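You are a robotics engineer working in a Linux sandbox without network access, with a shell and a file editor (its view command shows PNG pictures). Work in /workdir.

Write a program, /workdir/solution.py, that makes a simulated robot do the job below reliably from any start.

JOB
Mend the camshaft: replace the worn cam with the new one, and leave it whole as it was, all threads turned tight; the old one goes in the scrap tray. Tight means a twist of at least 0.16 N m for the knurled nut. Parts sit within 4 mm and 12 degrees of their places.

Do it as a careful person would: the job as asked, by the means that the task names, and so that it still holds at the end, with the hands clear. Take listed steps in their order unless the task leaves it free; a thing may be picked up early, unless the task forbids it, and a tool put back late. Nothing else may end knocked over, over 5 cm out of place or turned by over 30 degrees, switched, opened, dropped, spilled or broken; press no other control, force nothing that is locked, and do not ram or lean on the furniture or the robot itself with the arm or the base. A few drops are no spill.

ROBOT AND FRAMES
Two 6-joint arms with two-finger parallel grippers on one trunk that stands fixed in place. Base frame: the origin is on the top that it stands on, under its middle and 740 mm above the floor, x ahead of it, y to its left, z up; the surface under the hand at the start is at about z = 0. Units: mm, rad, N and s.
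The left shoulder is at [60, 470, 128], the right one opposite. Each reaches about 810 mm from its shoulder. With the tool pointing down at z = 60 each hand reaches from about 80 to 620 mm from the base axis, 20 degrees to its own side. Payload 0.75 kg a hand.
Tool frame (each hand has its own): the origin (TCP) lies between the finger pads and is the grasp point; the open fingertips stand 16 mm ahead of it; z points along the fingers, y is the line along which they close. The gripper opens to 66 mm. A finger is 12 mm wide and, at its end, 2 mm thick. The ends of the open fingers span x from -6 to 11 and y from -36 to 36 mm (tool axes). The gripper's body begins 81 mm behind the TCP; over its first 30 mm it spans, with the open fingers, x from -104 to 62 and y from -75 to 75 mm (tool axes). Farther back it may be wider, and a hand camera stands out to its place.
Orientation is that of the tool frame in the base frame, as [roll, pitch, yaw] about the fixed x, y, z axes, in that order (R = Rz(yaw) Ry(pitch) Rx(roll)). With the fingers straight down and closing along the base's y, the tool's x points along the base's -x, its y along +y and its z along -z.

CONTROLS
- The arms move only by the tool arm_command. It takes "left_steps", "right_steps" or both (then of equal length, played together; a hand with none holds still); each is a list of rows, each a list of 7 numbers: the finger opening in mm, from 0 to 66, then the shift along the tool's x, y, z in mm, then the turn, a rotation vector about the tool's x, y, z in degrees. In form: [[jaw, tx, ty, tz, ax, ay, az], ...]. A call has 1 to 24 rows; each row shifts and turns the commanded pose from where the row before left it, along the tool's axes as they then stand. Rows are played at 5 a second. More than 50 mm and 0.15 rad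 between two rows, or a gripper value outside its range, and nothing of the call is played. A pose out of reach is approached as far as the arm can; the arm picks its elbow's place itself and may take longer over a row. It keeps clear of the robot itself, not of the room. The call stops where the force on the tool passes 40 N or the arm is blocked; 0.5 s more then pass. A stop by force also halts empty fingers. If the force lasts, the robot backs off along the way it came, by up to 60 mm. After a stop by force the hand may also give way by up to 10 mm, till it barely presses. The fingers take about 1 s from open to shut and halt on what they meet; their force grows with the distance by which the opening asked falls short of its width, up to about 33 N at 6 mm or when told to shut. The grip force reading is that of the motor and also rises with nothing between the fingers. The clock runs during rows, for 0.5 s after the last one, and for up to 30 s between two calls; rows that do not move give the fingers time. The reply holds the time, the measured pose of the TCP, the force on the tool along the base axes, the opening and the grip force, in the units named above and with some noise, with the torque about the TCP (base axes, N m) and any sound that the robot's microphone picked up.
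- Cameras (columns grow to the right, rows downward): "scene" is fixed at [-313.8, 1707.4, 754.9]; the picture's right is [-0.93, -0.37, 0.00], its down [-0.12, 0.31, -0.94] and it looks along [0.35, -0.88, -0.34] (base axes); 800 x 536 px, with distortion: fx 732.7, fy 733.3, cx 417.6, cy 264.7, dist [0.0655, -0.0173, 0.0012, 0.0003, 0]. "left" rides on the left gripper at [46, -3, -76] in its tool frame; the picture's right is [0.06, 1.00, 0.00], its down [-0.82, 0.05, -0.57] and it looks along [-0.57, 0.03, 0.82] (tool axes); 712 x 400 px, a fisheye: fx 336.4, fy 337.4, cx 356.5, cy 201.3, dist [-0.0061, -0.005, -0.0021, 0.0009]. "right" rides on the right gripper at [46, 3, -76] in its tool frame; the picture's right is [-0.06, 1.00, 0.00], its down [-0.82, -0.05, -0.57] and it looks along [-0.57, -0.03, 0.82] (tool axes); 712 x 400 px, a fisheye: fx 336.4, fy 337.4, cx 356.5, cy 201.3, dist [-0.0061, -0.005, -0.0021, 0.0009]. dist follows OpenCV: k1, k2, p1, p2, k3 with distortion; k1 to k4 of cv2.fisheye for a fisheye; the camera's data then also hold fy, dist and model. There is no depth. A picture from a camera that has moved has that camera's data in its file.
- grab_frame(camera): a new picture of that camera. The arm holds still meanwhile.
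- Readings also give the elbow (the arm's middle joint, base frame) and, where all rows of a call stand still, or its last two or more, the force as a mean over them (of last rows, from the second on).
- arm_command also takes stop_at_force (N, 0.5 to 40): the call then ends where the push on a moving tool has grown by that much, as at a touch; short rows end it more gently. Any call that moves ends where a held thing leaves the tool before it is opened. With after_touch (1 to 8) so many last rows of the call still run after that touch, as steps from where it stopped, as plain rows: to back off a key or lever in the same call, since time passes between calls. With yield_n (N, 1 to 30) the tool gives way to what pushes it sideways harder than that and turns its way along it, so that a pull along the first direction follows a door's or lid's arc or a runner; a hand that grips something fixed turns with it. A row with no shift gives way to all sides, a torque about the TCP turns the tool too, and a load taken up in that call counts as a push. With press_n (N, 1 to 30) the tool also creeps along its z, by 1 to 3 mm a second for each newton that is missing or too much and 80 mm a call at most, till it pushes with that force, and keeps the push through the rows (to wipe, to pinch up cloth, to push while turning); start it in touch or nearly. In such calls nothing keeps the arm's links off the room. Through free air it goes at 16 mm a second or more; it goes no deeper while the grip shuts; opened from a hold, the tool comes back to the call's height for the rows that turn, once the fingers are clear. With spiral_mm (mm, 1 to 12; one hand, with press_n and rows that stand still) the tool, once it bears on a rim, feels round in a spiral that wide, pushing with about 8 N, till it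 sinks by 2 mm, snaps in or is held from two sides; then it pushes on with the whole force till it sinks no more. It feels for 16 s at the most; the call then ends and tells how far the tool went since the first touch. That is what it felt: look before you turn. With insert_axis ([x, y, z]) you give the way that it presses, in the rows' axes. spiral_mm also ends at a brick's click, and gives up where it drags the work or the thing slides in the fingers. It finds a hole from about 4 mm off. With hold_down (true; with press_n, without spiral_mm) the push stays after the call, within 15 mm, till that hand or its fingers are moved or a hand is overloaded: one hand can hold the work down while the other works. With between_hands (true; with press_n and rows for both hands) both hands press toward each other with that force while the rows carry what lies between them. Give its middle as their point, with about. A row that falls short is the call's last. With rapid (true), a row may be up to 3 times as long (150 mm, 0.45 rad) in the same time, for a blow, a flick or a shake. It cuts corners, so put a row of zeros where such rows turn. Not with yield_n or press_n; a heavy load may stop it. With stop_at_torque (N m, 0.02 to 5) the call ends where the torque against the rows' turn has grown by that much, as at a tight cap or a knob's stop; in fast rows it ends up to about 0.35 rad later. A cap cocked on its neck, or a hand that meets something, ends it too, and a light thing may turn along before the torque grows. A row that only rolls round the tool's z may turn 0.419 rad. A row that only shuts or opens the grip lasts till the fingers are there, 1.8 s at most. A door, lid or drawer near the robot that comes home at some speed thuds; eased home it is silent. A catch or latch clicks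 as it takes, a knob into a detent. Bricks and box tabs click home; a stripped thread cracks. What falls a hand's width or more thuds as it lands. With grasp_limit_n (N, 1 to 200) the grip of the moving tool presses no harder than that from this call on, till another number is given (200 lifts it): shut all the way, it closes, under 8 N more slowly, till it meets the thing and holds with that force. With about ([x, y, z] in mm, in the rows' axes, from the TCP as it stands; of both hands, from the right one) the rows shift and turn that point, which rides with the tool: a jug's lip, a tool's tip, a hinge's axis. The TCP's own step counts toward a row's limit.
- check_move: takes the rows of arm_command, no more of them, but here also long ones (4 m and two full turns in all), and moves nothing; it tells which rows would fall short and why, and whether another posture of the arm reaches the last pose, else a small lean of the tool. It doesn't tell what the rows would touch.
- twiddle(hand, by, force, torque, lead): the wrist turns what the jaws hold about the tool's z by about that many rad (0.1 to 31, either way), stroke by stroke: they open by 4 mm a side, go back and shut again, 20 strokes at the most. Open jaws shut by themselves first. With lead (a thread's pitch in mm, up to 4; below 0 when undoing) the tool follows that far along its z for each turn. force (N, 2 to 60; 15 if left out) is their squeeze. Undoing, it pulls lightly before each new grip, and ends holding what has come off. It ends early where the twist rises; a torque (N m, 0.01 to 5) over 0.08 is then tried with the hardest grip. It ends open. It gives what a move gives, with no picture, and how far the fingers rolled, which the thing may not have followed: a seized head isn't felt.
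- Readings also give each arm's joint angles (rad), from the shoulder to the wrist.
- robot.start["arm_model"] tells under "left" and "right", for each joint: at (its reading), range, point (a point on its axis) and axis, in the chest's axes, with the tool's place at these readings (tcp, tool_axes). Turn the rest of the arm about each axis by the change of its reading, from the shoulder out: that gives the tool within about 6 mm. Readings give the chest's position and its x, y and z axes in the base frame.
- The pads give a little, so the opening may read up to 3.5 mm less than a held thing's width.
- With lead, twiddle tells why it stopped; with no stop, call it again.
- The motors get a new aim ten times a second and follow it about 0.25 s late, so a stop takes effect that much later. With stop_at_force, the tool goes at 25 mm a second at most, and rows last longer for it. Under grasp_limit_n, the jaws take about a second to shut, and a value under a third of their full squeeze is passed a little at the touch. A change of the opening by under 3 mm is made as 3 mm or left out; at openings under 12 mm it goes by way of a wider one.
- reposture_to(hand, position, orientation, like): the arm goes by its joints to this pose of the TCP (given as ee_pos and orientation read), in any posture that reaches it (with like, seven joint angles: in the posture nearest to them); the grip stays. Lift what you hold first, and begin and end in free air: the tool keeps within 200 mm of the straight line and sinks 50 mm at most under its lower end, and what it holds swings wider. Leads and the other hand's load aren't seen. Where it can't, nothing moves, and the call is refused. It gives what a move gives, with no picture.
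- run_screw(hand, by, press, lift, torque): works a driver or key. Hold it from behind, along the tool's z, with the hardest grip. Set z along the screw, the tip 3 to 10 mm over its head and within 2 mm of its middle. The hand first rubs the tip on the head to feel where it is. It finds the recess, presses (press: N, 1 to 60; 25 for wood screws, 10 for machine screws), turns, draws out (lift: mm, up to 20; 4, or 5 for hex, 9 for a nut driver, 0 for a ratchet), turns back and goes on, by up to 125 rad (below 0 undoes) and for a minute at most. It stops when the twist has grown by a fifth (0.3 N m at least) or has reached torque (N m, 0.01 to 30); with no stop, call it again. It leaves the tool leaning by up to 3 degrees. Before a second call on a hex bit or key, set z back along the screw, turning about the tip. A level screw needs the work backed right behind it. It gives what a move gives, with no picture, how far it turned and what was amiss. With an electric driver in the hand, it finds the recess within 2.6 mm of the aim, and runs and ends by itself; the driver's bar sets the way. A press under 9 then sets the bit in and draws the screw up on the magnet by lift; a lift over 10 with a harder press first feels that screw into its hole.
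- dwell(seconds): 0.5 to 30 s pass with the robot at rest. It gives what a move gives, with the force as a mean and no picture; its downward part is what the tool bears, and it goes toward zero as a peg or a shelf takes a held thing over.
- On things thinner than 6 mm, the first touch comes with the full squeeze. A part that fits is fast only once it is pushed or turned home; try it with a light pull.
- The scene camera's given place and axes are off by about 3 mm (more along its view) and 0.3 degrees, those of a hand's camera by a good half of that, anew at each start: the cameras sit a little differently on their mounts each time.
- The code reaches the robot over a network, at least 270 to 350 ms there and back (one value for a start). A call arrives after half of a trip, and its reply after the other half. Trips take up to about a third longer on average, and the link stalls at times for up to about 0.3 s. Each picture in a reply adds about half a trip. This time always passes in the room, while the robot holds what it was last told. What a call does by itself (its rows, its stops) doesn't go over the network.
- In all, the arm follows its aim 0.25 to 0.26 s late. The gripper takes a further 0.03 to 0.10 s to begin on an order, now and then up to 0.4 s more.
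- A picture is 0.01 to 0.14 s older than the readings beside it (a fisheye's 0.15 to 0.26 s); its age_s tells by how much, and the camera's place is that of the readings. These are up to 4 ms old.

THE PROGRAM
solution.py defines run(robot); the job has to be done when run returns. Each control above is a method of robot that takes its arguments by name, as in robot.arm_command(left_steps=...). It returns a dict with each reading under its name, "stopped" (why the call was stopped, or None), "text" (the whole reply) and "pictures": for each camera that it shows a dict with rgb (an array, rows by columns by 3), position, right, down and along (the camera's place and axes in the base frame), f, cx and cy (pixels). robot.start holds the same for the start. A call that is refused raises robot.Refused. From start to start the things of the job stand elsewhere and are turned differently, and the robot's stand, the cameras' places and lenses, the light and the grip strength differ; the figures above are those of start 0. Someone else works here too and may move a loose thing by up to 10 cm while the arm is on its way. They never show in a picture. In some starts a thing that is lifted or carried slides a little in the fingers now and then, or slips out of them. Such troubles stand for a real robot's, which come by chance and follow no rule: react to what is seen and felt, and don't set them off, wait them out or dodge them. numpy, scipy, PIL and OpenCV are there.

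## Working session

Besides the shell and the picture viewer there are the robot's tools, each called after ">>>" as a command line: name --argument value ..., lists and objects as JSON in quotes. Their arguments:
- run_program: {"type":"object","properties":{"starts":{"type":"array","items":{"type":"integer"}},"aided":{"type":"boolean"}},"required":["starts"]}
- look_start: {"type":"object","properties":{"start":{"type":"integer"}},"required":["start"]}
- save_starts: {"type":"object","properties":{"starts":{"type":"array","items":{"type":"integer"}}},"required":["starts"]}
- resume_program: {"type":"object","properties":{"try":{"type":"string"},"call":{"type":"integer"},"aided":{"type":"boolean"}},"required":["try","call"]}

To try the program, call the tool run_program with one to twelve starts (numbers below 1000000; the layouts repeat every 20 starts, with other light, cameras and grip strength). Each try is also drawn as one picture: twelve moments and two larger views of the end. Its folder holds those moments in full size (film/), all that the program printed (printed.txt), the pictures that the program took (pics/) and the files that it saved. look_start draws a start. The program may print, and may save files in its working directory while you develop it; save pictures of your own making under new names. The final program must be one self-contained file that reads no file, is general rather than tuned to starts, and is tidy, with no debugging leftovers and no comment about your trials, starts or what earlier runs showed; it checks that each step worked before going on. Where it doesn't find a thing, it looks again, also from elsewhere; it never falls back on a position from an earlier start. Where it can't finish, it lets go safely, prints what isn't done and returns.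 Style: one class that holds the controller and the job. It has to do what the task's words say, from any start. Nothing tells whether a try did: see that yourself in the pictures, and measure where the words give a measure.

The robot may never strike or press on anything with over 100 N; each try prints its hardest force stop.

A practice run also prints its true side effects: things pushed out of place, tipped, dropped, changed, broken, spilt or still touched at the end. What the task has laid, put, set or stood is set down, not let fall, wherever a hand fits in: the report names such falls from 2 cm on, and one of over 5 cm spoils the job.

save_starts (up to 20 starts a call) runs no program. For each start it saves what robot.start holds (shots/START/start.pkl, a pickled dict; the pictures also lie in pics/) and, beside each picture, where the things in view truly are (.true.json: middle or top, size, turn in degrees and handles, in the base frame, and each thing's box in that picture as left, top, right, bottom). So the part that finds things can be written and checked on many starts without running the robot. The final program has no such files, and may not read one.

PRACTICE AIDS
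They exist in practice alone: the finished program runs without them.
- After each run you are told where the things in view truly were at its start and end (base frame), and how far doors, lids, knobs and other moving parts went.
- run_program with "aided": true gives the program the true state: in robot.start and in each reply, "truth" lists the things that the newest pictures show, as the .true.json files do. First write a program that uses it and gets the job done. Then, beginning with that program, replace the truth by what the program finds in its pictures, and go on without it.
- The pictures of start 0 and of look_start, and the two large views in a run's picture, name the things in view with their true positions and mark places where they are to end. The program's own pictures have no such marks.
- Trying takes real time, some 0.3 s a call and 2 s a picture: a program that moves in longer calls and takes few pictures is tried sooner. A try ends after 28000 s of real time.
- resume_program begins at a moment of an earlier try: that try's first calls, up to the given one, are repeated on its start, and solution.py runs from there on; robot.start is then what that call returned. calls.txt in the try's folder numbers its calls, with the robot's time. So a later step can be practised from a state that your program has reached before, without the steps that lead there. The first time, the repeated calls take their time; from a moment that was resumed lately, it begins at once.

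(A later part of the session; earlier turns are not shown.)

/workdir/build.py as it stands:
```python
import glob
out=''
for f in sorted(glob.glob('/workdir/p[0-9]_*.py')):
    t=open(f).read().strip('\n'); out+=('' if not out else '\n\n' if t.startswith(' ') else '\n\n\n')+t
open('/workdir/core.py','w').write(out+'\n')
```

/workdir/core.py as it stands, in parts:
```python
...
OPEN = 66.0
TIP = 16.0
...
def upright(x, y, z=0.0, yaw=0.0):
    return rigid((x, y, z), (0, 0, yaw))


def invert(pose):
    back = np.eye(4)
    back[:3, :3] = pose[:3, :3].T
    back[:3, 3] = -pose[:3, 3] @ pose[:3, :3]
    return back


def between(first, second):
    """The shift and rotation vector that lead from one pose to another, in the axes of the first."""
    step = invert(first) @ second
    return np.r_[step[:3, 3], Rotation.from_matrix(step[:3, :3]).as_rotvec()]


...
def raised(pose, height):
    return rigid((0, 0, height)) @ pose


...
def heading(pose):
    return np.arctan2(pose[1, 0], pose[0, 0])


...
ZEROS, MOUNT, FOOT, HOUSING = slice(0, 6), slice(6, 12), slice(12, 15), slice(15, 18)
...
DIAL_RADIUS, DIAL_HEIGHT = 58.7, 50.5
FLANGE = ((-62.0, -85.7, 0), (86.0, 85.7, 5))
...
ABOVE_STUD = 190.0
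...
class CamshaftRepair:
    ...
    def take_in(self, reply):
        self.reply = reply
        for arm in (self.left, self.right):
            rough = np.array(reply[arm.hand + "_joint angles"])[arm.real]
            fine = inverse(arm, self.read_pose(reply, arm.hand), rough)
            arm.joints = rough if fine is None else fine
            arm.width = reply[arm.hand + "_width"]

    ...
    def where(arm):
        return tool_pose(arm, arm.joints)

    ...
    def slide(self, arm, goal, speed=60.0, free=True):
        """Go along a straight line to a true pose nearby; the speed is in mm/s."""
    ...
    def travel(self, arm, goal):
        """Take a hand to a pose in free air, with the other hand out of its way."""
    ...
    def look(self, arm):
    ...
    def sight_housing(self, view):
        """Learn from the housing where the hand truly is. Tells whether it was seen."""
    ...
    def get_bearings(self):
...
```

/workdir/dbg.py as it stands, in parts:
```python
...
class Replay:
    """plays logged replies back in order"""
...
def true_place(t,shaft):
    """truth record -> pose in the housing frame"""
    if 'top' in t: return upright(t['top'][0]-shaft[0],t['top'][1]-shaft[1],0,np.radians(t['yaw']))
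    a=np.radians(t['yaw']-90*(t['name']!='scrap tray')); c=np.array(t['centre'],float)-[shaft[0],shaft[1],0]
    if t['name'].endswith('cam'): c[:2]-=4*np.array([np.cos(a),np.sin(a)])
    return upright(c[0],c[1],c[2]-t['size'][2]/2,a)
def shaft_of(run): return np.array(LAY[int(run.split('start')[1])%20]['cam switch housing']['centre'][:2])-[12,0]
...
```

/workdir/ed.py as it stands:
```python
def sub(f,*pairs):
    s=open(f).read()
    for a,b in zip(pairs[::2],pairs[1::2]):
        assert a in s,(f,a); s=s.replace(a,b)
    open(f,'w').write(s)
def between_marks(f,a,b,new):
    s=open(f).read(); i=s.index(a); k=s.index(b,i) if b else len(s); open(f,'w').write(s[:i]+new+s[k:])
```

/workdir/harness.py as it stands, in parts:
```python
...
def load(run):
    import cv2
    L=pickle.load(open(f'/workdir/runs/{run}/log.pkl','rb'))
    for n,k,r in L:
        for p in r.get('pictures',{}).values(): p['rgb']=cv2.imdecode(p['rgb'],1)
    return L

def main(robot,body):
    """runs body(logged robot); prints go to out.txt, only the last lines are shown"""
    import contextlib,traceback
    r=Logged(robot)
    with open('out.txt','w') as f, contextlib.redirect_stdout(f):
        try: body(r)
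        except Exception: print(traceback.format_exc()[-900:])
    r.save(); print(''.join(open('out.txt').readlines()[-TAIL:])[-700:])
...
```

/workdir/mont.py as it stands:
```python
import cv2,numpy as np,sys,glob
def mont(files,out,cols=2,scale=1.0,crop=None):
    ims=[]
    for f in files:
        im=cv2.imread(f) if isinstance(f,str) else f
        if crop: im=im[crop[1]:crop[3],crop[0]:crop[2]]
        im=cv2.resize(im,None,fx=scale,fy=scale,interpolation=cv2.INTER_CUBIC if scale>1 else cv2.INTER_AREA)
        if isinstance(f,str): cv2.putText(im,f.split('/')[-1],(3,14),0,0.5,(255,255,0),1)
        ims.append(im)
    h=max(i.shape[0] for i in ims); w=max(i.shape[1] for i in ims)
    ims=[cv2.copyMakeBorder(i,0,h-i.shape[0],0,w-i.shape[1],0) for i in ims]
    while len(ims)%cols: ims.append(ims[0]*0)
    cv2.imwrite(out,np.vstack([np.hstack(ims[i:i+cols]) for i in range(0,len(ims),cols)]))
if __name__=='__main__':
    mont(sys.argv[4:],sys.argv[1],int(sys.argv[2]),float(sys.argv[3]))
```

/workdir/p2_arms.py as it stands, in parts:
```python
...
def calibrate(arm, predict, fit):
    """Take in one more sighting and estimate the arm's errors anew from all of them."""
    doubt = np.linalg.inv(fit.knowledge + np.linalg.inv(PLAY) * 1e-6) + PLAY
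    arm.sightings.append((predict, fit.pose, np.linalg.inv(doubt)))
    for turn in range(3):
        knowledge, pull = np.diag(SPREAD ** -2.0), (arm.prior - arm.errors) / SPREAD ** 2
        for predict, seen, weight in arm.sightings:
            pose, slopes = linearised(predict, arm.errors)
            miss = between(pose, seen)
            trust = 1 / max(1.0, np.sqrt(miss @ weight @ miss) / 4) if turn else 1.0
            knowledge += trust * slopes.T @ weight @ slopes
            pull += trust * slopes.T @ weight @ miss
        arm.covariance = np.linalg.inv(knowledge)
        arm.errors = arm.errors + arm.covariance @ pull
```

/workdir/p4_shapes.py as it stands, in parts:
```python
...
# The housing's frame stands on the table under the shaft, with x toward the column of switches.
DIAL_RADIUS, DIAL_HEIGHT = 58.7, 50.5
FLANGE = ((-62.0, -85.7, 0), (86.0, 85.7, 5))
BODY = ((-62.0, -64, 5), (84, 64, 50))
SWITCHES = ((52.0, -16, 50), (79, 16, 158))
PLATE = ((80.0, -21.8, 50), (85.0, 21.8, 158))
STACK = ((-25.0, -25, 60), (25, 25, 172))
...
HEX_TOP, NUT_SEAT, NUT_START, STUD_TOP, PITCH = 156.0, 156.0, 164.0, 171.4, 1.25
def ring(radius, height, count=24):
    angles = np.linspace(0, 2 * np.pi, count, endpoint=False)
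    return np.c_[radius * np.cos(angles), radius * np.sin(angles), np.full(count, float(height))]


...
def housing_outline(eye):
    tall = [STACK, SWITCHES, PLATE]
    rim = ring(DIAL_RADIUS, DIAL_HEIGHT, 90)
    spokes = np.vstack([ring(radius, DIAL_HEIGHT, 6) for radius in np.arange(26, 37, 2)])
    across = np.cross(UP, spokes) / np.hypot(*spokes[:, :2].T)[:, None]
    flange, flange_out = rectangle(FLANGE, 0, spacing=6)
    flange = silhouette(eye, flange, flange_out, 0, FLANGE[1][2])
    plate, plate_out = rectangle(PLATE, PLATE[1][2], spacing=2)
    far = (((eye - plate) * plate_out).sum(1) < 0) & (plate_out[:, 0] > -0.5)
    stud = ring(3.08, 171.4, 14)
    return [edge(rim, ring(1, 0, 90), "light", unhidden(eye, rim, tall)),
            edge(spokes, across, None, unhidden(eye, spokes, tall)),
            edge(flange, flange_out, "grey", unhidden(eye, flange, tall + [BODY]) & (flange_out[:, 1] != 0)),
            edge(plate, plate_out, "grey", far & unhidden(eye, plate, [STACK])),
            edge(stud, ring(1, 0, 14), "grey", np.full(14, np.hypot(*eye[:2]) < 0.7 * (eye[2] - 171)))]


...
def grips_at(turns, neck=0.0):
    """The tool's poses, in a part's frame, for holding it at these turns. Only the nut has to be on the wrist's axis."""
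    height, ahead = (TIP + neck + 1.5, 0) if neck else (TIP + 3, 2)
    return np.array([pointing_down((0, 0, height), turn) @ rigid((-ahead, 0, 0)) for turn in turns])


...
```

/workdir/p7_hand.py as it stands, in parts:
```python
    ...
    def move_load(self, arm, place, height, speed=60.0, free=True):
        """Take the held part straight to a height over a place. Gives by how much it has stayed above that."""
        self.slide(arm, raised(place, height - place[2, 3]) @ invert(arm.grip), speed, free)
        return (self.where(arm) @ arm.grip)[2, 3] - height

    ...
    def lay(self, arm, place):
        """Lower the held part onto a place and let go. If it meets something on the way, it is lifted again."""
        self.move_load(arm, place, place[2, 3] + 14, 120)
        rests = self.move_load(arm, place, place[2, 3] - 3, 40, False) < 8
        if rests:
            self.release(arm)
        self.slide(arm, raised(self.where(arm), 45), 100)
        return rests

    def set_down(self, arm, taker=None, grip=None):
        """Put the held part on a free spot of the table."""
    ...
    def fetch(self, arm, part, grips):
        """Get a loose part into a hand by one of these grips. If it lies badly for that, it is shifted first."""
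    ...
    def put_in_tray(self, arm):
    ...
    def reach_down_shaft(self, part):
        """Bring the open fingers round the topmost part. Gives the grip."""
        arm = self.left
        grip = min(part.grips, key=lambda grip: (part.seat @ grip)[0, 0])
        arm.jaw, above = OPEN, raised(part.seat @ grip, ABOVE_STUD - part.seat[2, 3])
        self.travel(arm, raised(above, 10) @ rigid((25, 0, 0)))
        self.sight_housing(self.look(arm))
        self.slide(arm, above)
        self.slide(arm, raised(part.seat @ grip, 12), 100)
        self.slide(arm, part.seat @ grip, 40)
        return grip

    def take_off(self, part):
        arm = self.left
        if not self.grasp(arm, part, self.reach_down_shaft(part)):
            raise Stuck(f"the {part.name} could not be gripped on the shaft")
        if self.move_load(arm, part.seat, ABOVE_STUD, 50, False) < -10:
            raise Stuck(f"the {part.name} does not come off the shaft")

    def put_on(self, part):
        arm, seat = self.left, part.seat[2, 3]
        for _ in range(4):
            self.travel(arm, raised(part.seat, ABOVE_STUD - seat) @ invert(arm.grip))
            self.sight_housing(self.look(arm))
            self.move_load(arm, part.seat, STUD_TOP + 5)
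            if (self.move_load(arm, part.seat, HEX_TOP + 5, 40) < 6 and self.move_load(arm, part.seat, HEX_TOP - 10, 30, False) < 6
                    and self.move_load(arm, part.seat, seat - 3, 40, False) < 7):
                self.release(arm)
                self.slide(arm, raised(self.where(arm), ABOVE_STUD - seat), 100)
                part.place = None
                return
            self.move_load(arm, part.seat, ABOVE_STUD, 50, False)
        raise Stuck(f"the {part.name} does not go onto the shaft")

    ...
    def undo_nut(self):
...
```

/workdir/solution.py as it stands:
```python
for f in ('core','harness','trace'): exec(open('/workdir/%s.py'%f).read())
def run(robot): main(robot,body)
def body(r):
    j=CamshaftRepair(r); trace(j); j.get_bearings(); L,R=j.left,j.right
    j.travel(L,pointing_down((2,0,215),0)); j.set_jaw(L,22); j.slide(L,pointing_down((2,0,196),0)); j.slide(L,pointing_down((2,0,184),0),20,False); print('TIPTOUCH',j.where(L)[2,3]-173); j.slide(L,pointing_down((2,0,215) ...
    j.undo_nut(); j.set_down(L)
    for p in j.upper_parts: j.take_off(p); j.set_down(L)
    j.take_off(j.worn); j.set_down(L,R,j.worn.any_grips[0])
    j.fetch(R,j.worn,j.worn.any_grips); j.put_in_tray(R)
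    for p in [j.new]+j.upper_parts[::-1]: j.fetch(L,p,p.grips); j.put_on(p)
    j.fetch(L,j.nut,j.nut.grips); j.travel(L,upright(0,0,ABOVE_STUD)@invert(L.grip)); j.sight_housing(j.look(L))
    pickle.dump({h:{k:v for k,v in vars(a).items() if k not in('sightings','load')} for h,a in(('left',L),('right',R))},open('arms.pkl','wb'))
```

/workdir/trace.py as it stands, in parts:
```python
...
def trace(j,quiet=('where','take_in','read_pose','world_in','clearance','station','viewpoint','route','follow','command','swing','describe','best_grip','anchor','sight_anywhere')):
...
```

View /workdir/v/a.png

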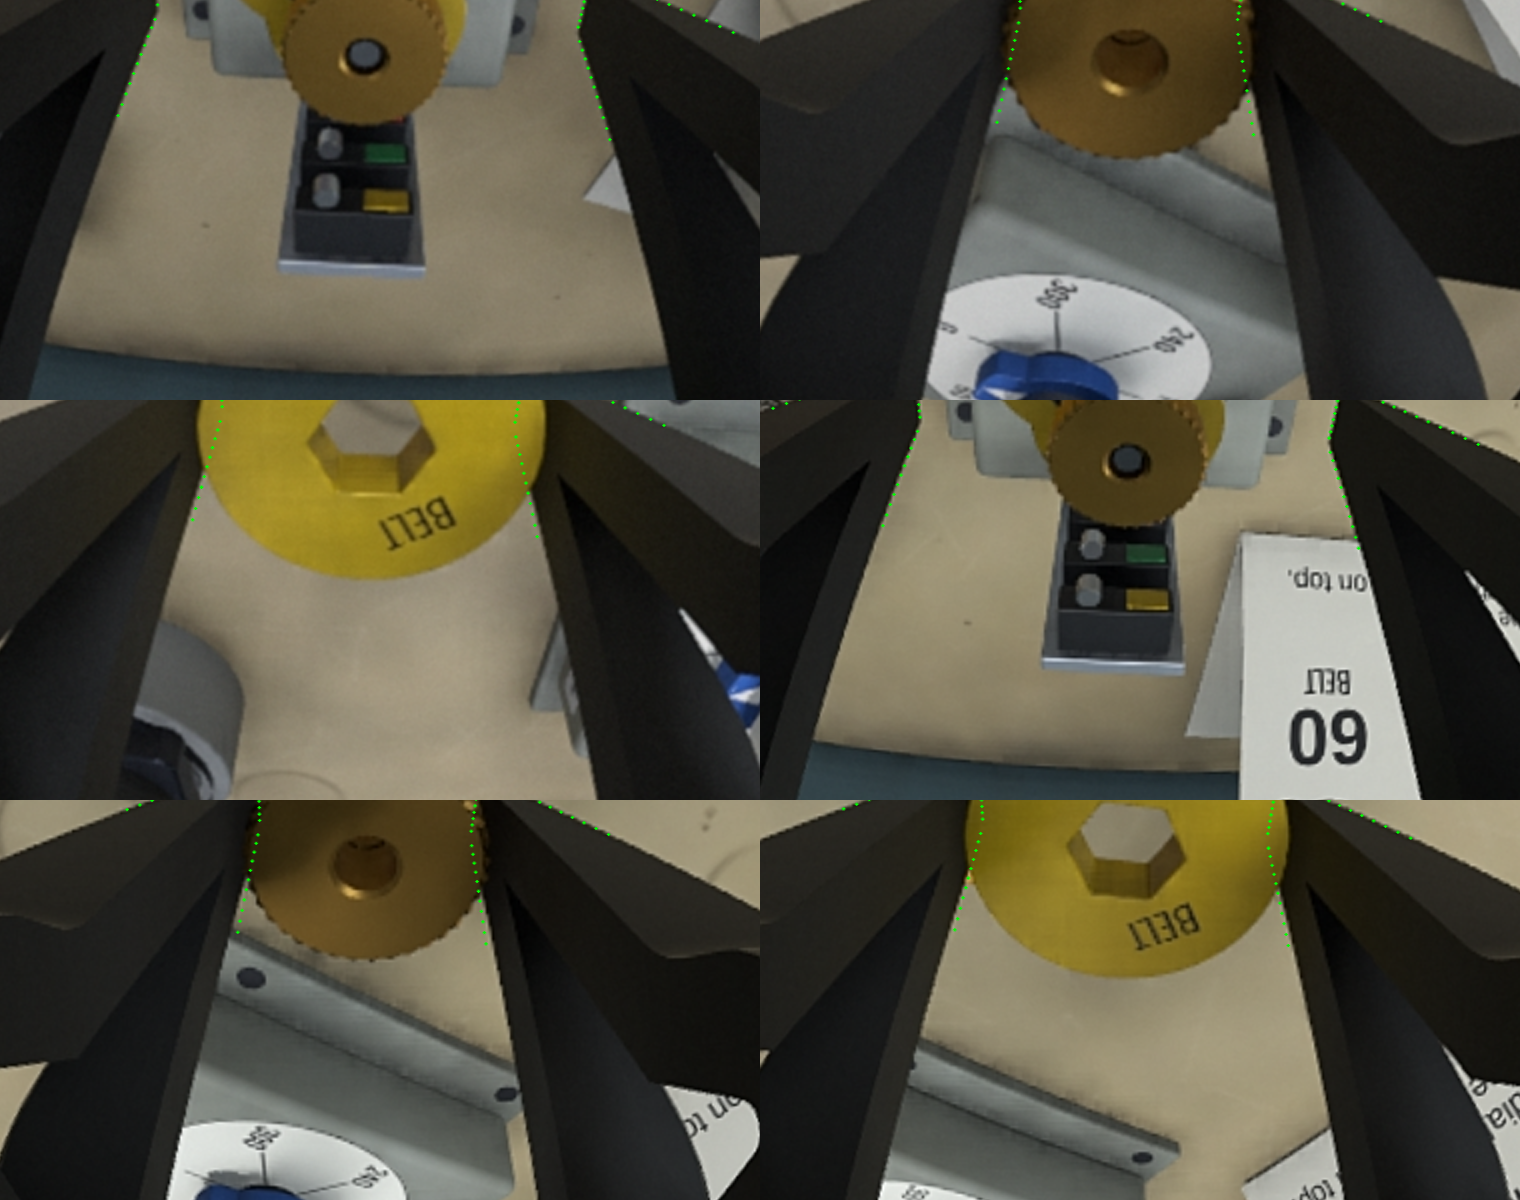

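```bash
cd /workdir && cat > t3.py <<'E'
from dbg import *
from harness import load
import sys,io,contextlib
for run in sys.argv[1:]:
    L=load(run); S=shaft_of(run); R=Replay(L)
    src=open(f'runs/{run}/solution.py').read(); ns=dict(vars(core),trace=lambda j:None,pickle=pickle,print=lambda *a:None); exec(src[src.index('def body'):],ns)
    old=CamshaftRepair.sight_load
    def hook(self,view):
        g0=view.arm.grip.copy(); old(self,view); arm=view.arm; est=self.where(arm)@arm.grip
        T=L[R.i][2].get('truth'); T=T if isinstance(T,list) else T
        for t in (T or []):
            if 'centre' in t and np.linalg.norm(np.array(t['centre'][:2])-S-est[:2,3])<15 and t['centre'][2]>60:
                tp=true_place(t,S); print(run,R.i,t['name'],'est',est[:3,3],'prior z',(self.where(arm)@g0)[2,3].round(1),'true',tp[:3,3],t['centre'],t['size'],t['yaw'],np.degrees(heading(est)).round())
    CamshaftRepair.sight_load=hook
    try: ns['body'](R)
    except Exception as e: print(repr(e))
    CamshaftRepair.sight_load=old
E
python3 t3.py 015_start20 015_start25
```

```text
015_start20 83 knurled nut est [-75.07 163.35 101.72] prior z 100.8 true [-74.  164.  100.5] [171.0, 254.0, 109.0] [34.0, 34.0, 17.0] 146.0 -60.0
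015_start20 98 yellow cam est [-149.36  105.58  103.83] prior z 97.8 true [-148.    105.54  101.5 ] [95.0, 199.0, 107.0] [46.0, 54.0, 11.0] -150.0 121.0
015_start20 104 yellow cam est [-181.31  166.32  101.51] prior z 101.5 true [-180.06  166.5    99.5 ] [63.0, 260.0, 105.0] [46.0, 54.0, 11.0] -151.0 120.0
015_start20 110 yellow cam est [-209.21  104.64  100.36] prior z 100.2 true [-208.06  104.5    98.5 ] [35.0, 198.0, 104.0] [46.0, 54.0, 11.0] -151.0 120.0
015_start20 116 yellow cam est [-120.1    45.56  100.49] prior z 100.5 true [-119.5    46.06   98.5 ] [129.0, 138.0, 104.0] [46.0, 54.0, 11.0] 119.0 30.0
015_start20 121 yellow cam est [-239.47  166.93   99.26] prior z 99.2 true [-239.06  168.5    97.5 ] [4.0, 262.0, 103.0] [46.0, 54.0, 11.0] -151.0 120.0
Stuck('the yellow cam could not be set down')
015_start25 82 knurled nut est [-75.74 195.25 100.15] prior z 100.2 true [-77.  194.   99.5] [168.0, 184.0, 108.0] [34.0, 34.0, 17.0] 156.0 -60.0
015_start25 96 yellow cam est [-58.89 269.6  104.97] prior z 102.0 true [-59.68 267.76 103.5 ] [182.0, 260.0, 109.0] [46.0, 54.0, 11.0] -124.0 146.0
Stuck('the upper spacer could not be gripped on the shaft')
```

```bash
cd /workdir && cat > t4.py <<'E'
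from dbg import *
from harness import load
import sys
class Loose(Replay):
    pass
runs=['015_start20','015_start25','015_start34']; LL={r:load(r) for r in runs}
base=dict(DIAL_RADIUS=core.DIAL_RADIUS,DIAL_HEIGHT=core.DIAL_HEIGHT,FLANGE=core.FLANGE)
def trial(**k):
    vars(core).update(base); vars(core).update(k); out=[]
    for run in runs:
        L=LL[run]; j=CamshaftRepair(Replay(L)); j.map_table=lambda v:None; j.sight_anywhere=lambda *a:True; j.get_bearings(); a=j.left
        chi=sum((lambda m:m@w@m)(between(p(a.errors),s)) for p,s,w in a.sightings)
        j.take_in(L[33][2]); out.append([j.where(a)[2,3]-189,chi,a.errors[FOOT][2]])
    print(k,np.array(out).T.round(1).tolist(),flush=True)
trial(); trial(DIAL_RADIUS=58.2); trial(DIAL_HEIGHT=49.5); trial(DIAL_RADIUS=58.2,FLANGE=((-62.0,-85,0),(86.0,85,5))); trial(DIAL_RADIUS=58,DIAL_HEIGHT=50.5,FLANGE=((-62.0,-85,0),(86.0,85,4)))
E
time python3 t4.py
```

```text
{} [[2.5, 1.3, 2.7], [51.7, 13.9, 31.7], [1.7, 4.3, -0.7]]
{'DIAL_RADIUS': 58.2} [[1.8, 0.6, 2.0], [40.9, 10.7, 20.6], [1.9, 3.9, 0.4]]
{'DIAL_HEIGHT': 49.5} [[2.2, 2.1, 2.9], [59.8, 39.9, 107.1], [1.0, 6.2, -2.0]]
{'DIAL_RADIUS': 58.2, 'FLANGE': ((-62.0, -85, 0), (86.0, 85, 5))} [[1.6, 0.6, 1.7], [33.3, 17.3, 19.9], [1.7, 4.8, -0.0]]
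{'DIAL_RADIUS': 58, 'DIAL_HEIGHT': 50.5, 'FLANGE': ((-62.0, -85, 0), (86.0, 85, 4))} [[1.4, 0.4, 1.4], [31.4, 14.1, 20.9], [1.7, 4.5, -0.2]]
real	0m21.162s
user	0m20.638s
sys	0m0.732s
```

```bash
cd /workdir && python3 - <<'E'
from ed import *
sub('p4_shapes.py','ring(3.08, 171.4, 14)','ring(3.08, STUD_TOP, 14)','(eye[2] - 171)','(eye[2] - STUD_TOP)')
E
python3 build.py; cat > t4.py <<'E'
from dbg import *
from harness import load
import sys
from multiprocessing import Pool
cv2.setNumThreads(1)
runs=['015_start20','015_start25','015_start34','014_start20','014_start25','014_start34'][:3]; LL={r:load(r) for r in runs}
P=dict(R=58.0,H=50.5,W=85.0,F=5.,PH=158.,PW=21.8,PX=85.,ST=171.4)
def trial(k):
    p=dict(P,**k); vars(core).update(DIAL_RADIUS=p['R'],DIAL_HEIGHT=p['H'],FLANGE=((-62.,-p['W'],0),(86.,p['W'],p['F'])),PLATE=((80.,-p['PW'],50),(p['PX'],p['PW'],p['PH'])),STUD_TOP=p['ST']); out=[]
    for run in runs:
        L=LL[run]; j=CamshaftRepair(Replay(L)); j.map_table=lambda v:None; j.sight_anywhere=lambda *a:True; j.get_bearings(); a=j.left
        chi=[sum((lambda m:m@w@m)(between(p(a.errors),s)) for p,s,w in a.sightings) for a in (j.left,j.right)]
        j.take_in(L[33][2]); out.append([j.where(a)[2,3]-189,*chi])
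    out=np.array(out); return '%s %s chi %.0f'%(k,out.T.round(1).tolist(),out[:,1:].sum())
T=[{}]+[{k:P[k]+s*d} for k,d in dict(R=.4,H=.5,W=.6,F=1,PH=1,PW=.4,PX=1,ST=1).items() for s in(-1,1)]
with Pool(2) as p:
    for r in p.imap(trial,T): print(r,flush=True)
E
time OMP_NUM_THREADS=1 python3 t4.py
```

```text
{} [[1.3, 0.4, 1.5], [30.0, 14.3, 20.7], [11.1, 7.2, 9.1]] chi 92
{'R': 57.6} [[5.9, -0.3, 1.1], [0.7, 10.9, 14.6], [9.6, 7.7, 9.8]] chi 53
{'R': 58.4} [[1.7, 1.0, 2.1], [51.9, 18.2, 28.7], [12.2, 7.2, 9.0]] chi 127
{'H': 50.0} [[1.2, 0.5, 1.6], [31.9, 21.9, 43.9], [11.5, 8.0, 9.9]] chi 127
{'H': 51.0} [[0.2, 0.2, 1.5], [4.3, 9.7, 16.1], [10.3, 6.5, 8.8]] chi 56
{'W': 84.4} [[1.2, 0.4, 1.5], [28.3, 17.5, 37.8], [10.7, 8.9, 9.9]] chi 113
{'W': 85.6} [[1.6, 0.2, 1.7], [39.3, 10.9, 16.7], [12.3, 6.9, 8.9]] chi 95
{'F': 4.0} [[1.4, 0.4, 1.4], [31.4, 14.1, 20.9], [11.1, 7.2, 9.1]] chi 94
{'F': 6.0} [[1.3, 0.5, 1.5], [31.0, 14.1, 21.4], [11.1, 7.2, 9.1]] chi 94
{'PH': 157.0} [[0.7, -0.3, 1.1], [26.8, 7.9, 15.9], [8.7, 6.3, 8.8]] chi 74
{'PH': 159.0} [[1.9, 1.1, 2.2], [36.9, 24.2, 50.3], [14.4, 7.8, 9.5]] chi 143
{'PW': 21.400000000000002} [[1.4, 0.5, 1.5], [30.7, 15.6, 17.4], [11.0, 7.0, 9.0]] chi 91
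{'PW': 22.2} [[1.3, 0.5, 1.9], [28.4, 15.6, 32.5], [11.7, 7.0, 9.0]] chi 104
{'PX': 84.0} [[0.5, -0.3, 0.7], [21.4, 3.8, 11.5], [9.9, 5.9, 8.0]] chi 60
{'PX': 86.0} [[1.8, 0.7, 1.9], [49.1, 37.4, 58.0], [13.1, 10.6, 9.8]] chi 178
{'ST': 170.4} [[1.2, 0.3, 1.1], [32.0, 15.3, 20.3], [11.1, 7.2, 9.1]] chi 95
{'ST': 172.4} [[1.4, 0.7, 1.7], [30.4, 13.0, 20.1], [11.1, 7.2, 9.1]] chi 91
real	0m37.882s
user	1m8.366s
sys	0m2.725s
```

```bash
cd /workdir && sed -i "s/^P=dict.*/P=dict(R=58.0,H=50.6,W=85.3,F=5.,PH=158.,PW=21.6,PX=83.8,ST=171.)/; s/out.append(\[j.where(a)\[2,3\]-189,\*chi\])/out.append([j.where(a)[2,3]-189,*chi,len(a.sightings)+len(j.right.sightings)])/; s/out\[:,1:\].sum/out[:,1:3].sum/" t4.py; time OMP_NUM_THREADS=1 python3 t4.py
```

```text
{} [[0.5, -0.5, 0.4], [25.0, 3.2, 12.1], [10.2, 5.7, 8.5], [13.0, 13.0, 13.0]] chi 65
{'R': 57.6} [[0.4, -1.0, 0.1], [31.2, 3.1, 13.1], [9.6, 5.9, 8.1], [13.0, 13.0, 13.0]] chi 71
{'R': 58.4} [[0.7, -0.1, 0.6], [26.3, 4.1, 12.2], [10.5, 5.9, 9.7], [13.0, 13.0, 13.0]] chi 69
{'H': 50.1} [[0.3, -0.5, 0.5], [24.5, 4.5, 12.2], [10.2, 5.8, 8.1], [13.0, 13.0, 13.0]] chi 65
{'H': 51.1} [[-0.0, -0.4, 0.4], [3.6, 2.9, 11.6], [10.6, 5.8, 9.5], [11.0, 13.0, 13.0]] chi 44
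{'W': 84.7} [[0.3, -0.5, 0.2], [19.7, 4.5, 11.3], [9.4, 6.5, 8.1], [13.0, 13.0, 13.0]] chi 59
{'W': 85.89999999999999} [[-0.3, -0.3, 0.6], [4.8, 3.0, 11.9], [12.2, 6.3, 9.5], [11.0, 13.0, 13.0]] chi 48
{'F': 4.0} [[0.4, -0.5, 0.3], [24.3, 3.2, 12.3], [10.0, 5.7, 8.5], [13.0, 13.0, 13.0]] chi 64
{'F': 6.0} [[0.5, -0.4, 0.4], [26.0, 3.2, 12.1], [10.1, 5.6, 8.5], [13.0, 13.0, 13.0]] chi 65
{'PH': 157.0} [[-0.1, -1.2, -0.1], [26.7, 2.8, 14.4], [8.6, 6.0, 8.5], [13.0, 13.0, 13.0]] chi 67
{'PH': 159.0} [[1.0, -0.1, 0.8], [25.7, 5.2, 11.8], [12.6, 5.5, 8.4], [13.0, 13.0, 13.0]] chi 69
{'PW': 21.200000000000003} [[0.4, -0.4, 0.4], [25.1, 3.7, 12.7], [10.2, 5.7, 8.6], [13.0, 13.0, 13.0]] chi 66
{'PW': 22.0} [[0.5, -0.5, 0.4], [24.9, 3.1, 12.6], [10.2, 5.7, 8.5], [13.0, 13.0, 13.0]] chi 65
{'PX': 82.8} [[-0.5, -1.5, -0.6], [28.6, 5.3, 18.8], [10.7, 8.4, 10.1], [13.0, 13.0, 13.0]] chi 82
{'PX': 84.8} [[1.3, 0.1, 1.2], [31.6, 9.2, 15.3], [11.1, 6.2, 8.6], [13.0, 13.0, 13.0]] chi 82
{'ST': 170.0} [[0.3, -0.8, -0.2], [25.1, 4.4, 11.7], [10.2, 5.7, 8.5], [13.0, 13.0, 13.0]] chi 66
{'ST': 172.0} [[0.5, -0.3, 0.9], [26.6, 3.4, 14.3], [10.2, 5.7, 8.5], [13.0, 13.0, 13.0]] chi 69
real	0m37.545s
user	1m8.307s
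sys	0m2.159s
```

```bash
cd /workdir && python3 - <<'E'
from ed import *
sub('p4_shapes.py','58.7, 50.5','58.0, 50.5','((-62.0, -85.7, 0), (86.0, 85.7, 5))','((-62.0, -85, 0), (86.0, 85, 5))','(85.0, 21.8, 158)','(84.0, 21.8, 158)','(TIP + 3, 2)','(TIP + 1.5, 2)')
sub('p2_arms.py','trust = 1 / max(1.0, np.sqrt(miss @ weight @ miss) / 4) if turn else 1.0','trust = 1 / (1 + miss @ weight @ miss / 16) if turn else 1.0')
sub('p7_hand.py','''        self.move_load(arm, place, place[2, 3] + 14, 120)
        rests = self.move_load(arm, place, place[2, 3] - 3, 40, False) < 8
''','''        lowest = place[2, 3] + max(TIP - invert(arm.grip)[2, 3], 0)
        self.move_load(arm, place, lowest + 12, 120)
        rests = self.move_load(arm, place, lowest - 1, 40, False) < 7
''','''        self.slide(arm, above)
        self.slide(arm, raised(part.seat @ grip, 12), 100)
        self.slide(arm, part.seat @ grip, 40)
''','''        self.slide(arm, above)
        arm.jaw = min(2 * part.radius + (20 if part.lobed else 10), OPEN)
        self.slide(arm, raised(part.seat @ grip, 14), 100)
        self.slide(arm, part.seat @ grip, 40, False)
''','seat - 3, 40, False) < 7','seat - 1, 40, False) < 5')
E
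python3 build.py; cat > solution.py <<'E'
for f in ('core','harness','trace'): exec(open('/workdir/%s.py'%f).read())
def run(robot): main(robot,body)
def body(r):
    j=CamshaftRepair(r); trace(j); j.get_bearings(); L,R=j.left,j.right
    j.undo_nut(); j.set_down(L)
    for p in j.upper_parts: j.take_off(p); j.set_down(L)
    j.take_off(j.worn); j.set_down(L,R,j.worn.any_grips[0])
    j.fetch(R,j.worn,j.worn.any_grips); j.put_in_tray(R)
    for p in [j.new]+j.upper_parts[::-1]: j.fetch(L,p,p.grips); j.put_on(p)
    j.fetch(L,j.nut,j.nut.grips); j.travel(L,upright(0,0,ABOVE_STUD)@invert(L.grip)); j.sight_housing(j.look(L))
    pickle.dump({h:{k:v for k,v in vars(a).items() if k not in('sightings','load')} for h,a in(('left',L),('right',R))},open('arms.pkl','wb'))
E
```

```text
(no output)
```

>>> run_program --starts '[20,25,28]' --aided true

```text
start 20: the program ran to its end; ended at 240 s after 121 calls; force stops 0; side effects: none; picture: runs/016_start20/film.png
truly, at the start (base frame, mm): blue cam middle [241.0, 90.0, 65.0], turned -90.0 degrees; white cam middle [247.0, 94.0, 86.0], turned 150.0 degrees; new cam middle [215.0, -130.0, 6.0], turned 144.0 degrees; green cam middle [243.0, 94.0, 128.0], turned -150.0 degrees; yellow cam middle [243.0, 87.0, 149.0], turned -30.0 degrees; knurled nut middle [245.0, 90.0, 165.0], turned -90.0 degrees; worn cam middle [247.0, 87.0, 107.0], turned 30.0 degrees; scrap tray top [415.0, -130.0, 4.0], turned -110.0 degrees; cam switch housing middle [257.0, 90.0, 85.0], turned -90.0 degrees; scrap tray middle [415.0, -130.0, 18.0], turned -110.0 degrees; timing chart middle [409.0, 460.0, 133.0], turned -108.0 degrees
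truly, at the end (base frame, mm): blue cam middle [241.0, 90.0, 65.0], turned -90.0 degrees; white cam middle [247.0, 93.0, 86.0], turned 150.0 degrees; new cam middle [215.0, -130.0, 6.0], turned 144.0 degrees; green cam middle [243.0, 93.0, 128.0], turned -150.0 degrees; cam spacer middle [243.0, 296.0, 5.0], turned -150.0 degrees; yellow cam middle [106.0, 209.0, 6.0], turned 153.0 degrees; knurled nut middle [163.0, 275.0, 9.0], turned 149.0 degrees; worn cam middle [247.0, 86.0, 107.0], turned 30.0 degrees; scrap tray top [415.0, -130.0, 4.0], turned -110.0 degrees; cam switch housing middle [257.0, 90.0, 85.0], turned -90.0 degrees; scrap tray middle [415.0, -130.0, 18.0], turned -110.0 degrees; timing chart middle [426.0, 453.0, 133.0], turned -104.0 degrees
  File "<string>", line 1127, in take_off
<run_path>.Stuck: the green cam could not be gripped on the shaft

start 25: the program ran to its end; ended at 362 s after 172 calls; force stops 0; side effects: cs cam worn is still touched; picture: runs/016_start25/film.png
truly, at the start (base frame, mm): blue cam middle [241.0, -10.0, 65.0], turned -90.0 degrees; cam spacer middle [245.0, -10.0, 76.0], turned -90.0 degrees; white cam middle [247.0, -6.0, 86.0], turned 150.0 degrees; cam spacer middle [245.0, -10.0, 97.0], turned -90.0 degrees; new cam middle [190.0, -198.0, 6.0], turned -7.0 degrees; cam spacer middle [245.0, -10.0, 117.0], turned -90.0 degrees; green cam middle [243.0, -6.0, 128.0], turned -150.0 degrees; cam spacer middle [245.0, -10.0, 138.0], turned -90.0 degrees; yellow cam middle [243.0, -13.0, 149.0], turned -30.0 degrees; knurled nut middle [245.0, -10.0, 165.0], turned -90.0 degrees; worn cam middle [247.0, -13.0, 107.0], turned 30.0 degrees; scrap tray top [366.0, -218.0, 4.0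], turned -122.0 degrees; scrap tray middle [366.0, -218.0, 18.0], turned -122.0 degrees; timing chart middle [494.0, 265.0, 133.0], turned -93.0 degrees; cam switch housing middle [257.0, -10.0, 85.0], turned -90.0 degrees
truly, at the end (base frame, mm): blue cam middle [241.0, -10.0, 65.0], turned -90.0 degrees; cam spacer middle [245.0, -10.0, 76.0], turned -90.0 degrees; white cam middle [247.0, -7.0, 86.0], turned 150.0 degrees; cam spacer middle [245.0, -10.0, 97.0], turned -90.0 degrees; new cam middle [190.0, -198.0, 6.0], turned -7.0 degrees; cam spacer middle [228.0, 123.0, 5.0], turned 0.0 degrees; green cam middle [81.0, 169.0, 6.0], turned 121.0 degrees; cam spacer middle [243.0, 214.0, 5.0], turned -91.0 degrees; yellow cam middle [136.0, 259.0, 6.0], turned -121.0 degrees; knurled nut middle [168.0, 184.0, 9.0], turned 154.0 degrees; worn cam middle [431.0, -244.0, 238.0], turned -114.0 degrees; scrap tray top [366.0, -218.0, 4.0], turned -122.0 degrees; scrap tray middle [366.0, -218.0, 18.0], turned -122.0 degrees; cam switch housing middle [257.0, -10.0, 85.0], turned -90.0 degrees; timing chart middle [494.0, 265.0, 133.0], turned -93.0 degrees
  File "<string>", line 1097, in put_in_tray
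<run_path>.Stuck: the scrap tray is out of reach

start 28: the program ran to its end; ended at 274 s after 136 calls; force stops 0; side effects: cs spacer2 is still touched; picture: runs/016_start28/film.png
truly, at the start (base frame, mm): blue cam middle [141.0, 40.0, 65.0], turned -90.0 degrees; white cam middle [147.0, 44.0, 86.0], turned 150.0 degrees; new cam middle [142.0, -124.0, 6.0], turned 80.0 degrees; green cam middle [143.0, 44.0, 128.0], turned -150.0 degrees; cam spacer middle [145.0, 40.0, 138.0], turned -90.0 degrees; yellow cam middle [143.0, 37.0, 149.0], turned -30.0 degrees; knurled nut middle [145.0, 40.0, 165.0], turned -90.0 degrees; worn cam middle [147.0, 37.0, 107.0], turned 30.0 degrees; scrap tray top [312.0, -246.0, 4.0], turned -88.0 degrees; timing chart middle [293.0, 411.0, 133.0], turned -93.0 degrees; scrap tray middle [312.0, -246.0, 18.0], turned -88.0 degrees; cam switch housing middle [157.0, 40.0, 85.0], turned -90.0 degrees
truly, at the end (base frame, mm): blue cam middle [141.0, 40.0, 65.0], turned -90.0 degrees; cam spacer middle [145.0, 40.0, 76.0], turned -90.0 degrees; white cam middle [147.0, 44.0, 86.0], turned 150.0 degrees; cam spacer middle [145.0, 40.0, 97.0], turned -90.0 degrees; new cam middle [142.0, -124.0, 6.0], turned 80.0 degrees; cam spacer middle [-9.0, 84.0, 153.0], turned 174.0 degrees; green cam middle [-78.0, 277.0, 6.0], turned 91.0 degrees; cam spacer middle [-35.0, 190.0, 5.0], turned 150.0 degrees; yellow cam middle [7.0, 266.0, 6.0], turned -150.0 degrees; knurled nut middle [69.0, 204.0, 9.0], turned 115.0 degrees; worn cam middle [147.0, 37.0, 107.0], turned 30.0 degrees; scrap tray top [312.0, -246.0, 4.0], turned -88.0 degrees; cam switch housing middle [157.0, 40.0, 85.0], turned -90.0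 degrees; scrap tray middle [312.0, -246.0, 18.0], turned -88.0 degrees; timing chart middle [293.0, 411.0, 133.0], turned -93.0 degrees
  File "<string>", line 818, in travel
<run_path>.Stuck: something is in the way of the left arm
```

```bash
cd /workdir && echo 20; sed -n '/take_off yellow/,$p' runs/016_start20/out.txt | cut -c1-150 | head -48; echo 28; tail -28 runs/016_start28/out.txt | cut -c1-190; echo 25; tail -32 runs/016_start25/out.txt | cut -c1-150
```

```text
20
#83 167s take_off yellow cam
#83 167s   reach_down_shaft yellow cam
#83     travel left (-20 -11 217.5 30) -> None [-0.2 -0.5  1.2][ 0.  -0.3 -0.1]
#86     sight_housing view -> True  fit 81 0.66 [ 0.3  0.3 -0.4][ 0.2 -0.3  0. ]
#86     slide left (2 1 207.5 30) -> True [0.1 1.1 0.7][ 0.  0. -0.] F[ 4 -9  3]
#87     slide left (2 1 174.5 30) 100 -> True [0.4 0.6 1.9][ 0.  -0.2  0.1] F[ 1 -2  4]
#88     slide left (2 1 160.5 30) 40 False -> True [ 0.  -0.3 -1.1][0.3 0.2 0.1] F[ 0 -2  3]
#89   grasp left yellow cam (-2 1 17.5 150) -> True w 44.8
#90   move_load left (0 0 143.0 -120) 190.0 50 False -> 0.2 [-1.9 -0.2  0.2][-0.  -0.3 -0. ] F[ 0  0 -4]
#91 184s set_down left
#91   choose_spot left None None -> (30 180 0.0 60) 
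#91   travel left (28 179 117.5 -150) -> None [-0.2 -0.1  0.5][-0.  0.  0.]
#95     sight_load view -> None [ 1.1  0.  18.3][ -1.   -0.3 147.3] fit 49 0.56 [-0.8  0.4 -0.8][0.4 0.7 2.7]
#95 192s   lay left (30 180 0.0 60)
#95     move_load left (30 180 0.0 60) 12.0 120 -> 0.5 [1.6 0.1 0.5][0.  0.2 0.1] F[0 0 3]
#96     move_load left (30 180 0.0 60) -1.0 40 False -> 1.2 [ 0.  -0.2  1.2][-0.1 -0.  -0.2] F[-1  3 11]
#97     release left -> None 
#98     slide left (30 180 61.3 -153) 100 -> True [ 0.8 -0.2  1.5][0.  0.  0.1] F[ 0  0 -6]
#99 199s take_off upper spacer
#99 199s   reach_down_shaft upper spacer
#99     travel left (-23 0 217.5 0) -> None [ 1.4 -0.3  1.5][-0.1  0.1  0.1]
#102     sight_housing view -> False  fit 71 0.49 [ 0.1 -0.   0.2][ 0.  -0.1  0. ]
#102     slide left (2 0 207.5 0) -> True [-0.2  1.1 -0. ][-0.   0.1  0.1] F[ 5 -9  3]
#103     slide left (2 0 164.5 0) 100 -> True [-0.5  0.4 -1.4][0.1 0.  0.2] F[ 1 -1  3]
#104     slide left (2 0 150.5 0) 40 False -> True [ 0.2 -0.4  0.1][ 0.2  0.2 -0.1] F[0 0 3]
#105   grasp left upper spacer (2 0 17.5 0) -> True w 30.8
#106   move_load left (0 0 133.0 0) 190.0 50 False -> -1.2 [ 0.8  0.4 -1.2][0.2 0.  0.1] F[ 1 -1 -4]
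#107 216s set_down left
#107   choose_spot left None None -> (180 105 0.0 -60) 
#107   travel left (181 103 117.5 -60) -> None [-0.4 -1.4 -1.2][ 0.1 -0.3 -0. ]
#110     sight_load view -> None [-0.4  0.1 18.1][-0. -0. -0.] fit 57 0.63 [ 2.4  0.1 -0.6][ 0. -0.  0.]
#110 220s   lay left (180 105 0.0 -60)
#110     move_load left (180 105 0.0 -60) 12.0 120 -> 1.6 [ 0.6 -0.4  1.6][-0.4 -0.4 -0.3] F[-1  0  6]
#111     move_load left (180 105 0.0 -60) -1.0 40 False -> 0.8 [-0.4 -1.2  0.8][0.1 0.  0.3] F[-3  1  6]
#112     release left -> None 
#113     slide left (178 105 62.6 -60) 100 -> True [-0.1 -1.3  0.2][-0.1  0.  -0. ] F[ 0  0 -5]
#114 227s take_off green cam
#114 227s   reach_down_shaft green cam
#114     travel left (-20 12 217.5 -30) -> None [0.9 0.8 6.1][-0.4 -0.1  0.1]
#117     sight_housing view -> False  fit 73 0.58 [0.1 0.1 0.5][ 0.  -0.   0.1]
#117     slide left (2 -1 207.5 -30) -> True [ 0.8 -0.2  0.4][-0.  -0.1  0.2] F[ 4 -8  2]
#118     slide left (2 -1 153.9 -30) 100 -> True [ 0.1 -0.1  1.7][-0.2 -0.1  0.1] F[ 0 -1  2]
#119     slide left (2 -1 139.9 -30) 40 False -> True [ 0.   0.1 -0.4][ 0.  -0.1  0.1] F[ 1 -1  3]
#120   grasp left green cam (-2 -1 17.5 -150) -> False w 66.1
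Traceback (most recent call last):
  File "<string>", line 28, in main
  File "solution.py", line 6, in body
    for p in j.upper_parts: j.take_off(p); j.set_down(L)
28
#120     sight_load view -> None [ 1.4 -0.  16.1][   1.8    0.1 -146.8] fit 68 0.76 [-0.5 -0.3  1.4][-0.3  1.3 -3.2]
#120 242s   lay left (-225 240 0.0 0)
#120     move_load left (-225 240 0.0 0) 12.0 120 -> -0.4 [-0.4 -1.  -0.4][-0.1 -0.2  0.4] F[0 0 4]
#121     move_load left (-225 240 0.0 0) -1.0 40 False -> 2.9 [-0.9 -1.1  2.9][-0.1 -0.  -0.7] F[ 3  2 23]
#122     release left -> None 
#123     slide left (-224 233 63.1 -147) 100 -> True [-3.5  1.2 -2. ][-0.4 -0.5  0.2] F[-1 -2 -6]
#124 249s take_off lower spacer
#124 249s   reach_down_shaft lower spacer
#124     travel left (-23 0 217.5 0) -> None [0.6 1.  0.3][-0.2 -0.1  0.3]
#126     sight_housing view -> True  fit 126 0.88 [-0.2  0.   0.1][ 0.   0.  -0.1]
#126     slide left (2 0 207.5 0) -> True [0.2 1.5 1.2][-0.2  0.1  0.3] F[0 0 3]
#127     slide left (2 0 143.7 0) 100 -> True [0.6 2.  0.7][-0.3  0.1 -0.2] F[1 0 3]
#128     slide left (2 0 129.7 0) 40 False -> True [0.7 1.3 0.5][-0.3  0.  -0.2] F[0 0 3]
#129   grasp left lower spacer (2 0 17.5 0) -> True w 30.8
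#130   move_load left (0 0 112.2 0) 190.0 50 False -> 3.4 [-0.   1.7  3.4][-0.6 -0.1 -0.1] F[ 1 -1 -5]
#131 264s set_down left
#131   choose_spot left None None -> (-255 135 0.0 180) 
Traceback (most recent call last):
  File "<string>", line 28, in main
  File "solution.py", line 6, in body
    for p in j.upper_parts: j.take_off(p); j.set_down(L)
                                           ~~~~~~~~~~^^^
  File "<string>", line 18, in g
  File "<string>", line 1064, in set_down
  File "<string>", line 18, in g
  File "<string>", line 818, in travel
<run_path>.Stuck: something is in the way of the left arm

25
#154     slide left (-122 106 65.6 152) 100 -> True [ 1.3  1.4 -1.7][-0.   0.2  0. ] F[ 0 -1 -4]
#155 319s fetch right worn cam arr
#155 319s   pick right worn cam (2 0 17.5 0)
#155 319s       retire left
#155     travel right (-110 89 96.9 120) -> None [1.8 1.1 6.2][-0.6  0.7  0.3]
#161     sight view worn cam (-119 104 -0.6 120) 30 -> True  fit 58 0.76 [ 0.2 -0.2 -0.4][0.  0.1 0.3](-119 103 -1.0 120)
#161     slide right (-120 105 35.5 120) 120 -> True [-0.2  0.6  1. ][-0.2  0.2  0.1] F[ -1 -13   0]
#162     slide right (-120 105 16.5 120) 50 -> True [-0.5  0.8 -0.3][ 0.  -0.2  0. ] F[0 2 3]
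#163     grasp right worn cam (2 0 17.5 0) -> True w 44.5
#164     slide right (-120 105 56.5 120) -> True [0.1 0.4 2.4][-0.1  0.  -0.2] F[ 0  0 -5]
#165 344s put_in_tray right
#165   travel right (89 -209 171.5 0) -> None [-0.5 -0.1 -1. ][-0.2 -0.3  0.1]
#169     sight_load view -> None [ 2.6  0.2 18.3][-0.1 -0.1  1. ] fit 49 0.60 [-0.6  0.2 -0.8][ 0.1 -0.1 -1. ]
#169   sight view scrap tray (122 -209 -2.9 58) 40 -> False  fit 18 1.00 [-3.5  0.8  0.2][-0.  -0.   0.1]
#169 352s   search scrap tray
#169     travel right (69 -254 250.0 41) -> None [-0.9 -0.8 -2. ][-0.   0.   0.2]
#171       sight_load view -> None [ 2.7  0.2 18.2][ 0.1 -0.3  1.1] fit 55 0.67 [-0.1  0.   0.1][-0.1 -0.1 -0.1]
#171     sight view scrap tray (122 -209 0.0 0) 140 -> False  fit 13 0.25 [ 8.4 -6.6  2.9][ 0.1 -0.1  4.5]
#171     sight view scrap tray (-11 3 -0.5 -1) 420 -> False  fit 40 0.82 [-6.9 13.1  1.5][  0.   -0.3 -17.7]
#171     travel right (185 -238 250.0 155) -> None [-0.3  0.1  0.3][-0.1  0.1  0.1]
#173       sight_load view -> None [ 2.6  0.2 18.2][ 0.2 -0.3 -0.5] fit 48 0.59 [ 0. -0.  0.][-0.1 -0.   1.6]
#173     sight view scrap tray (122 -209 0.0 0) 140 -> False  fit 7 0.17 [-6.6  9.   1.8][-0.1  0.1  4.1]
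#173     sight view scrap tray (-11 3 -0.5 -1) 420 -> True  fit 43 0.66 [-12.    9.9   4.9][-0.3 -0.   9.7](264 115 4.4 -3)
Traceback (most recent call last):
  File "<string>", line 28, in main
  File "solution.py", line 8, in body
    j.fetch(R,j.worn,j.worn.any_grips); j.put_in_tray(R)
                                        ~~~~~~~~~~~~~^^^
  File "<string>", line 18, in g
  File "<string>", line 1097, in put_in_tray
<run_path>.Stuck: the scrap tray is out of reach
```

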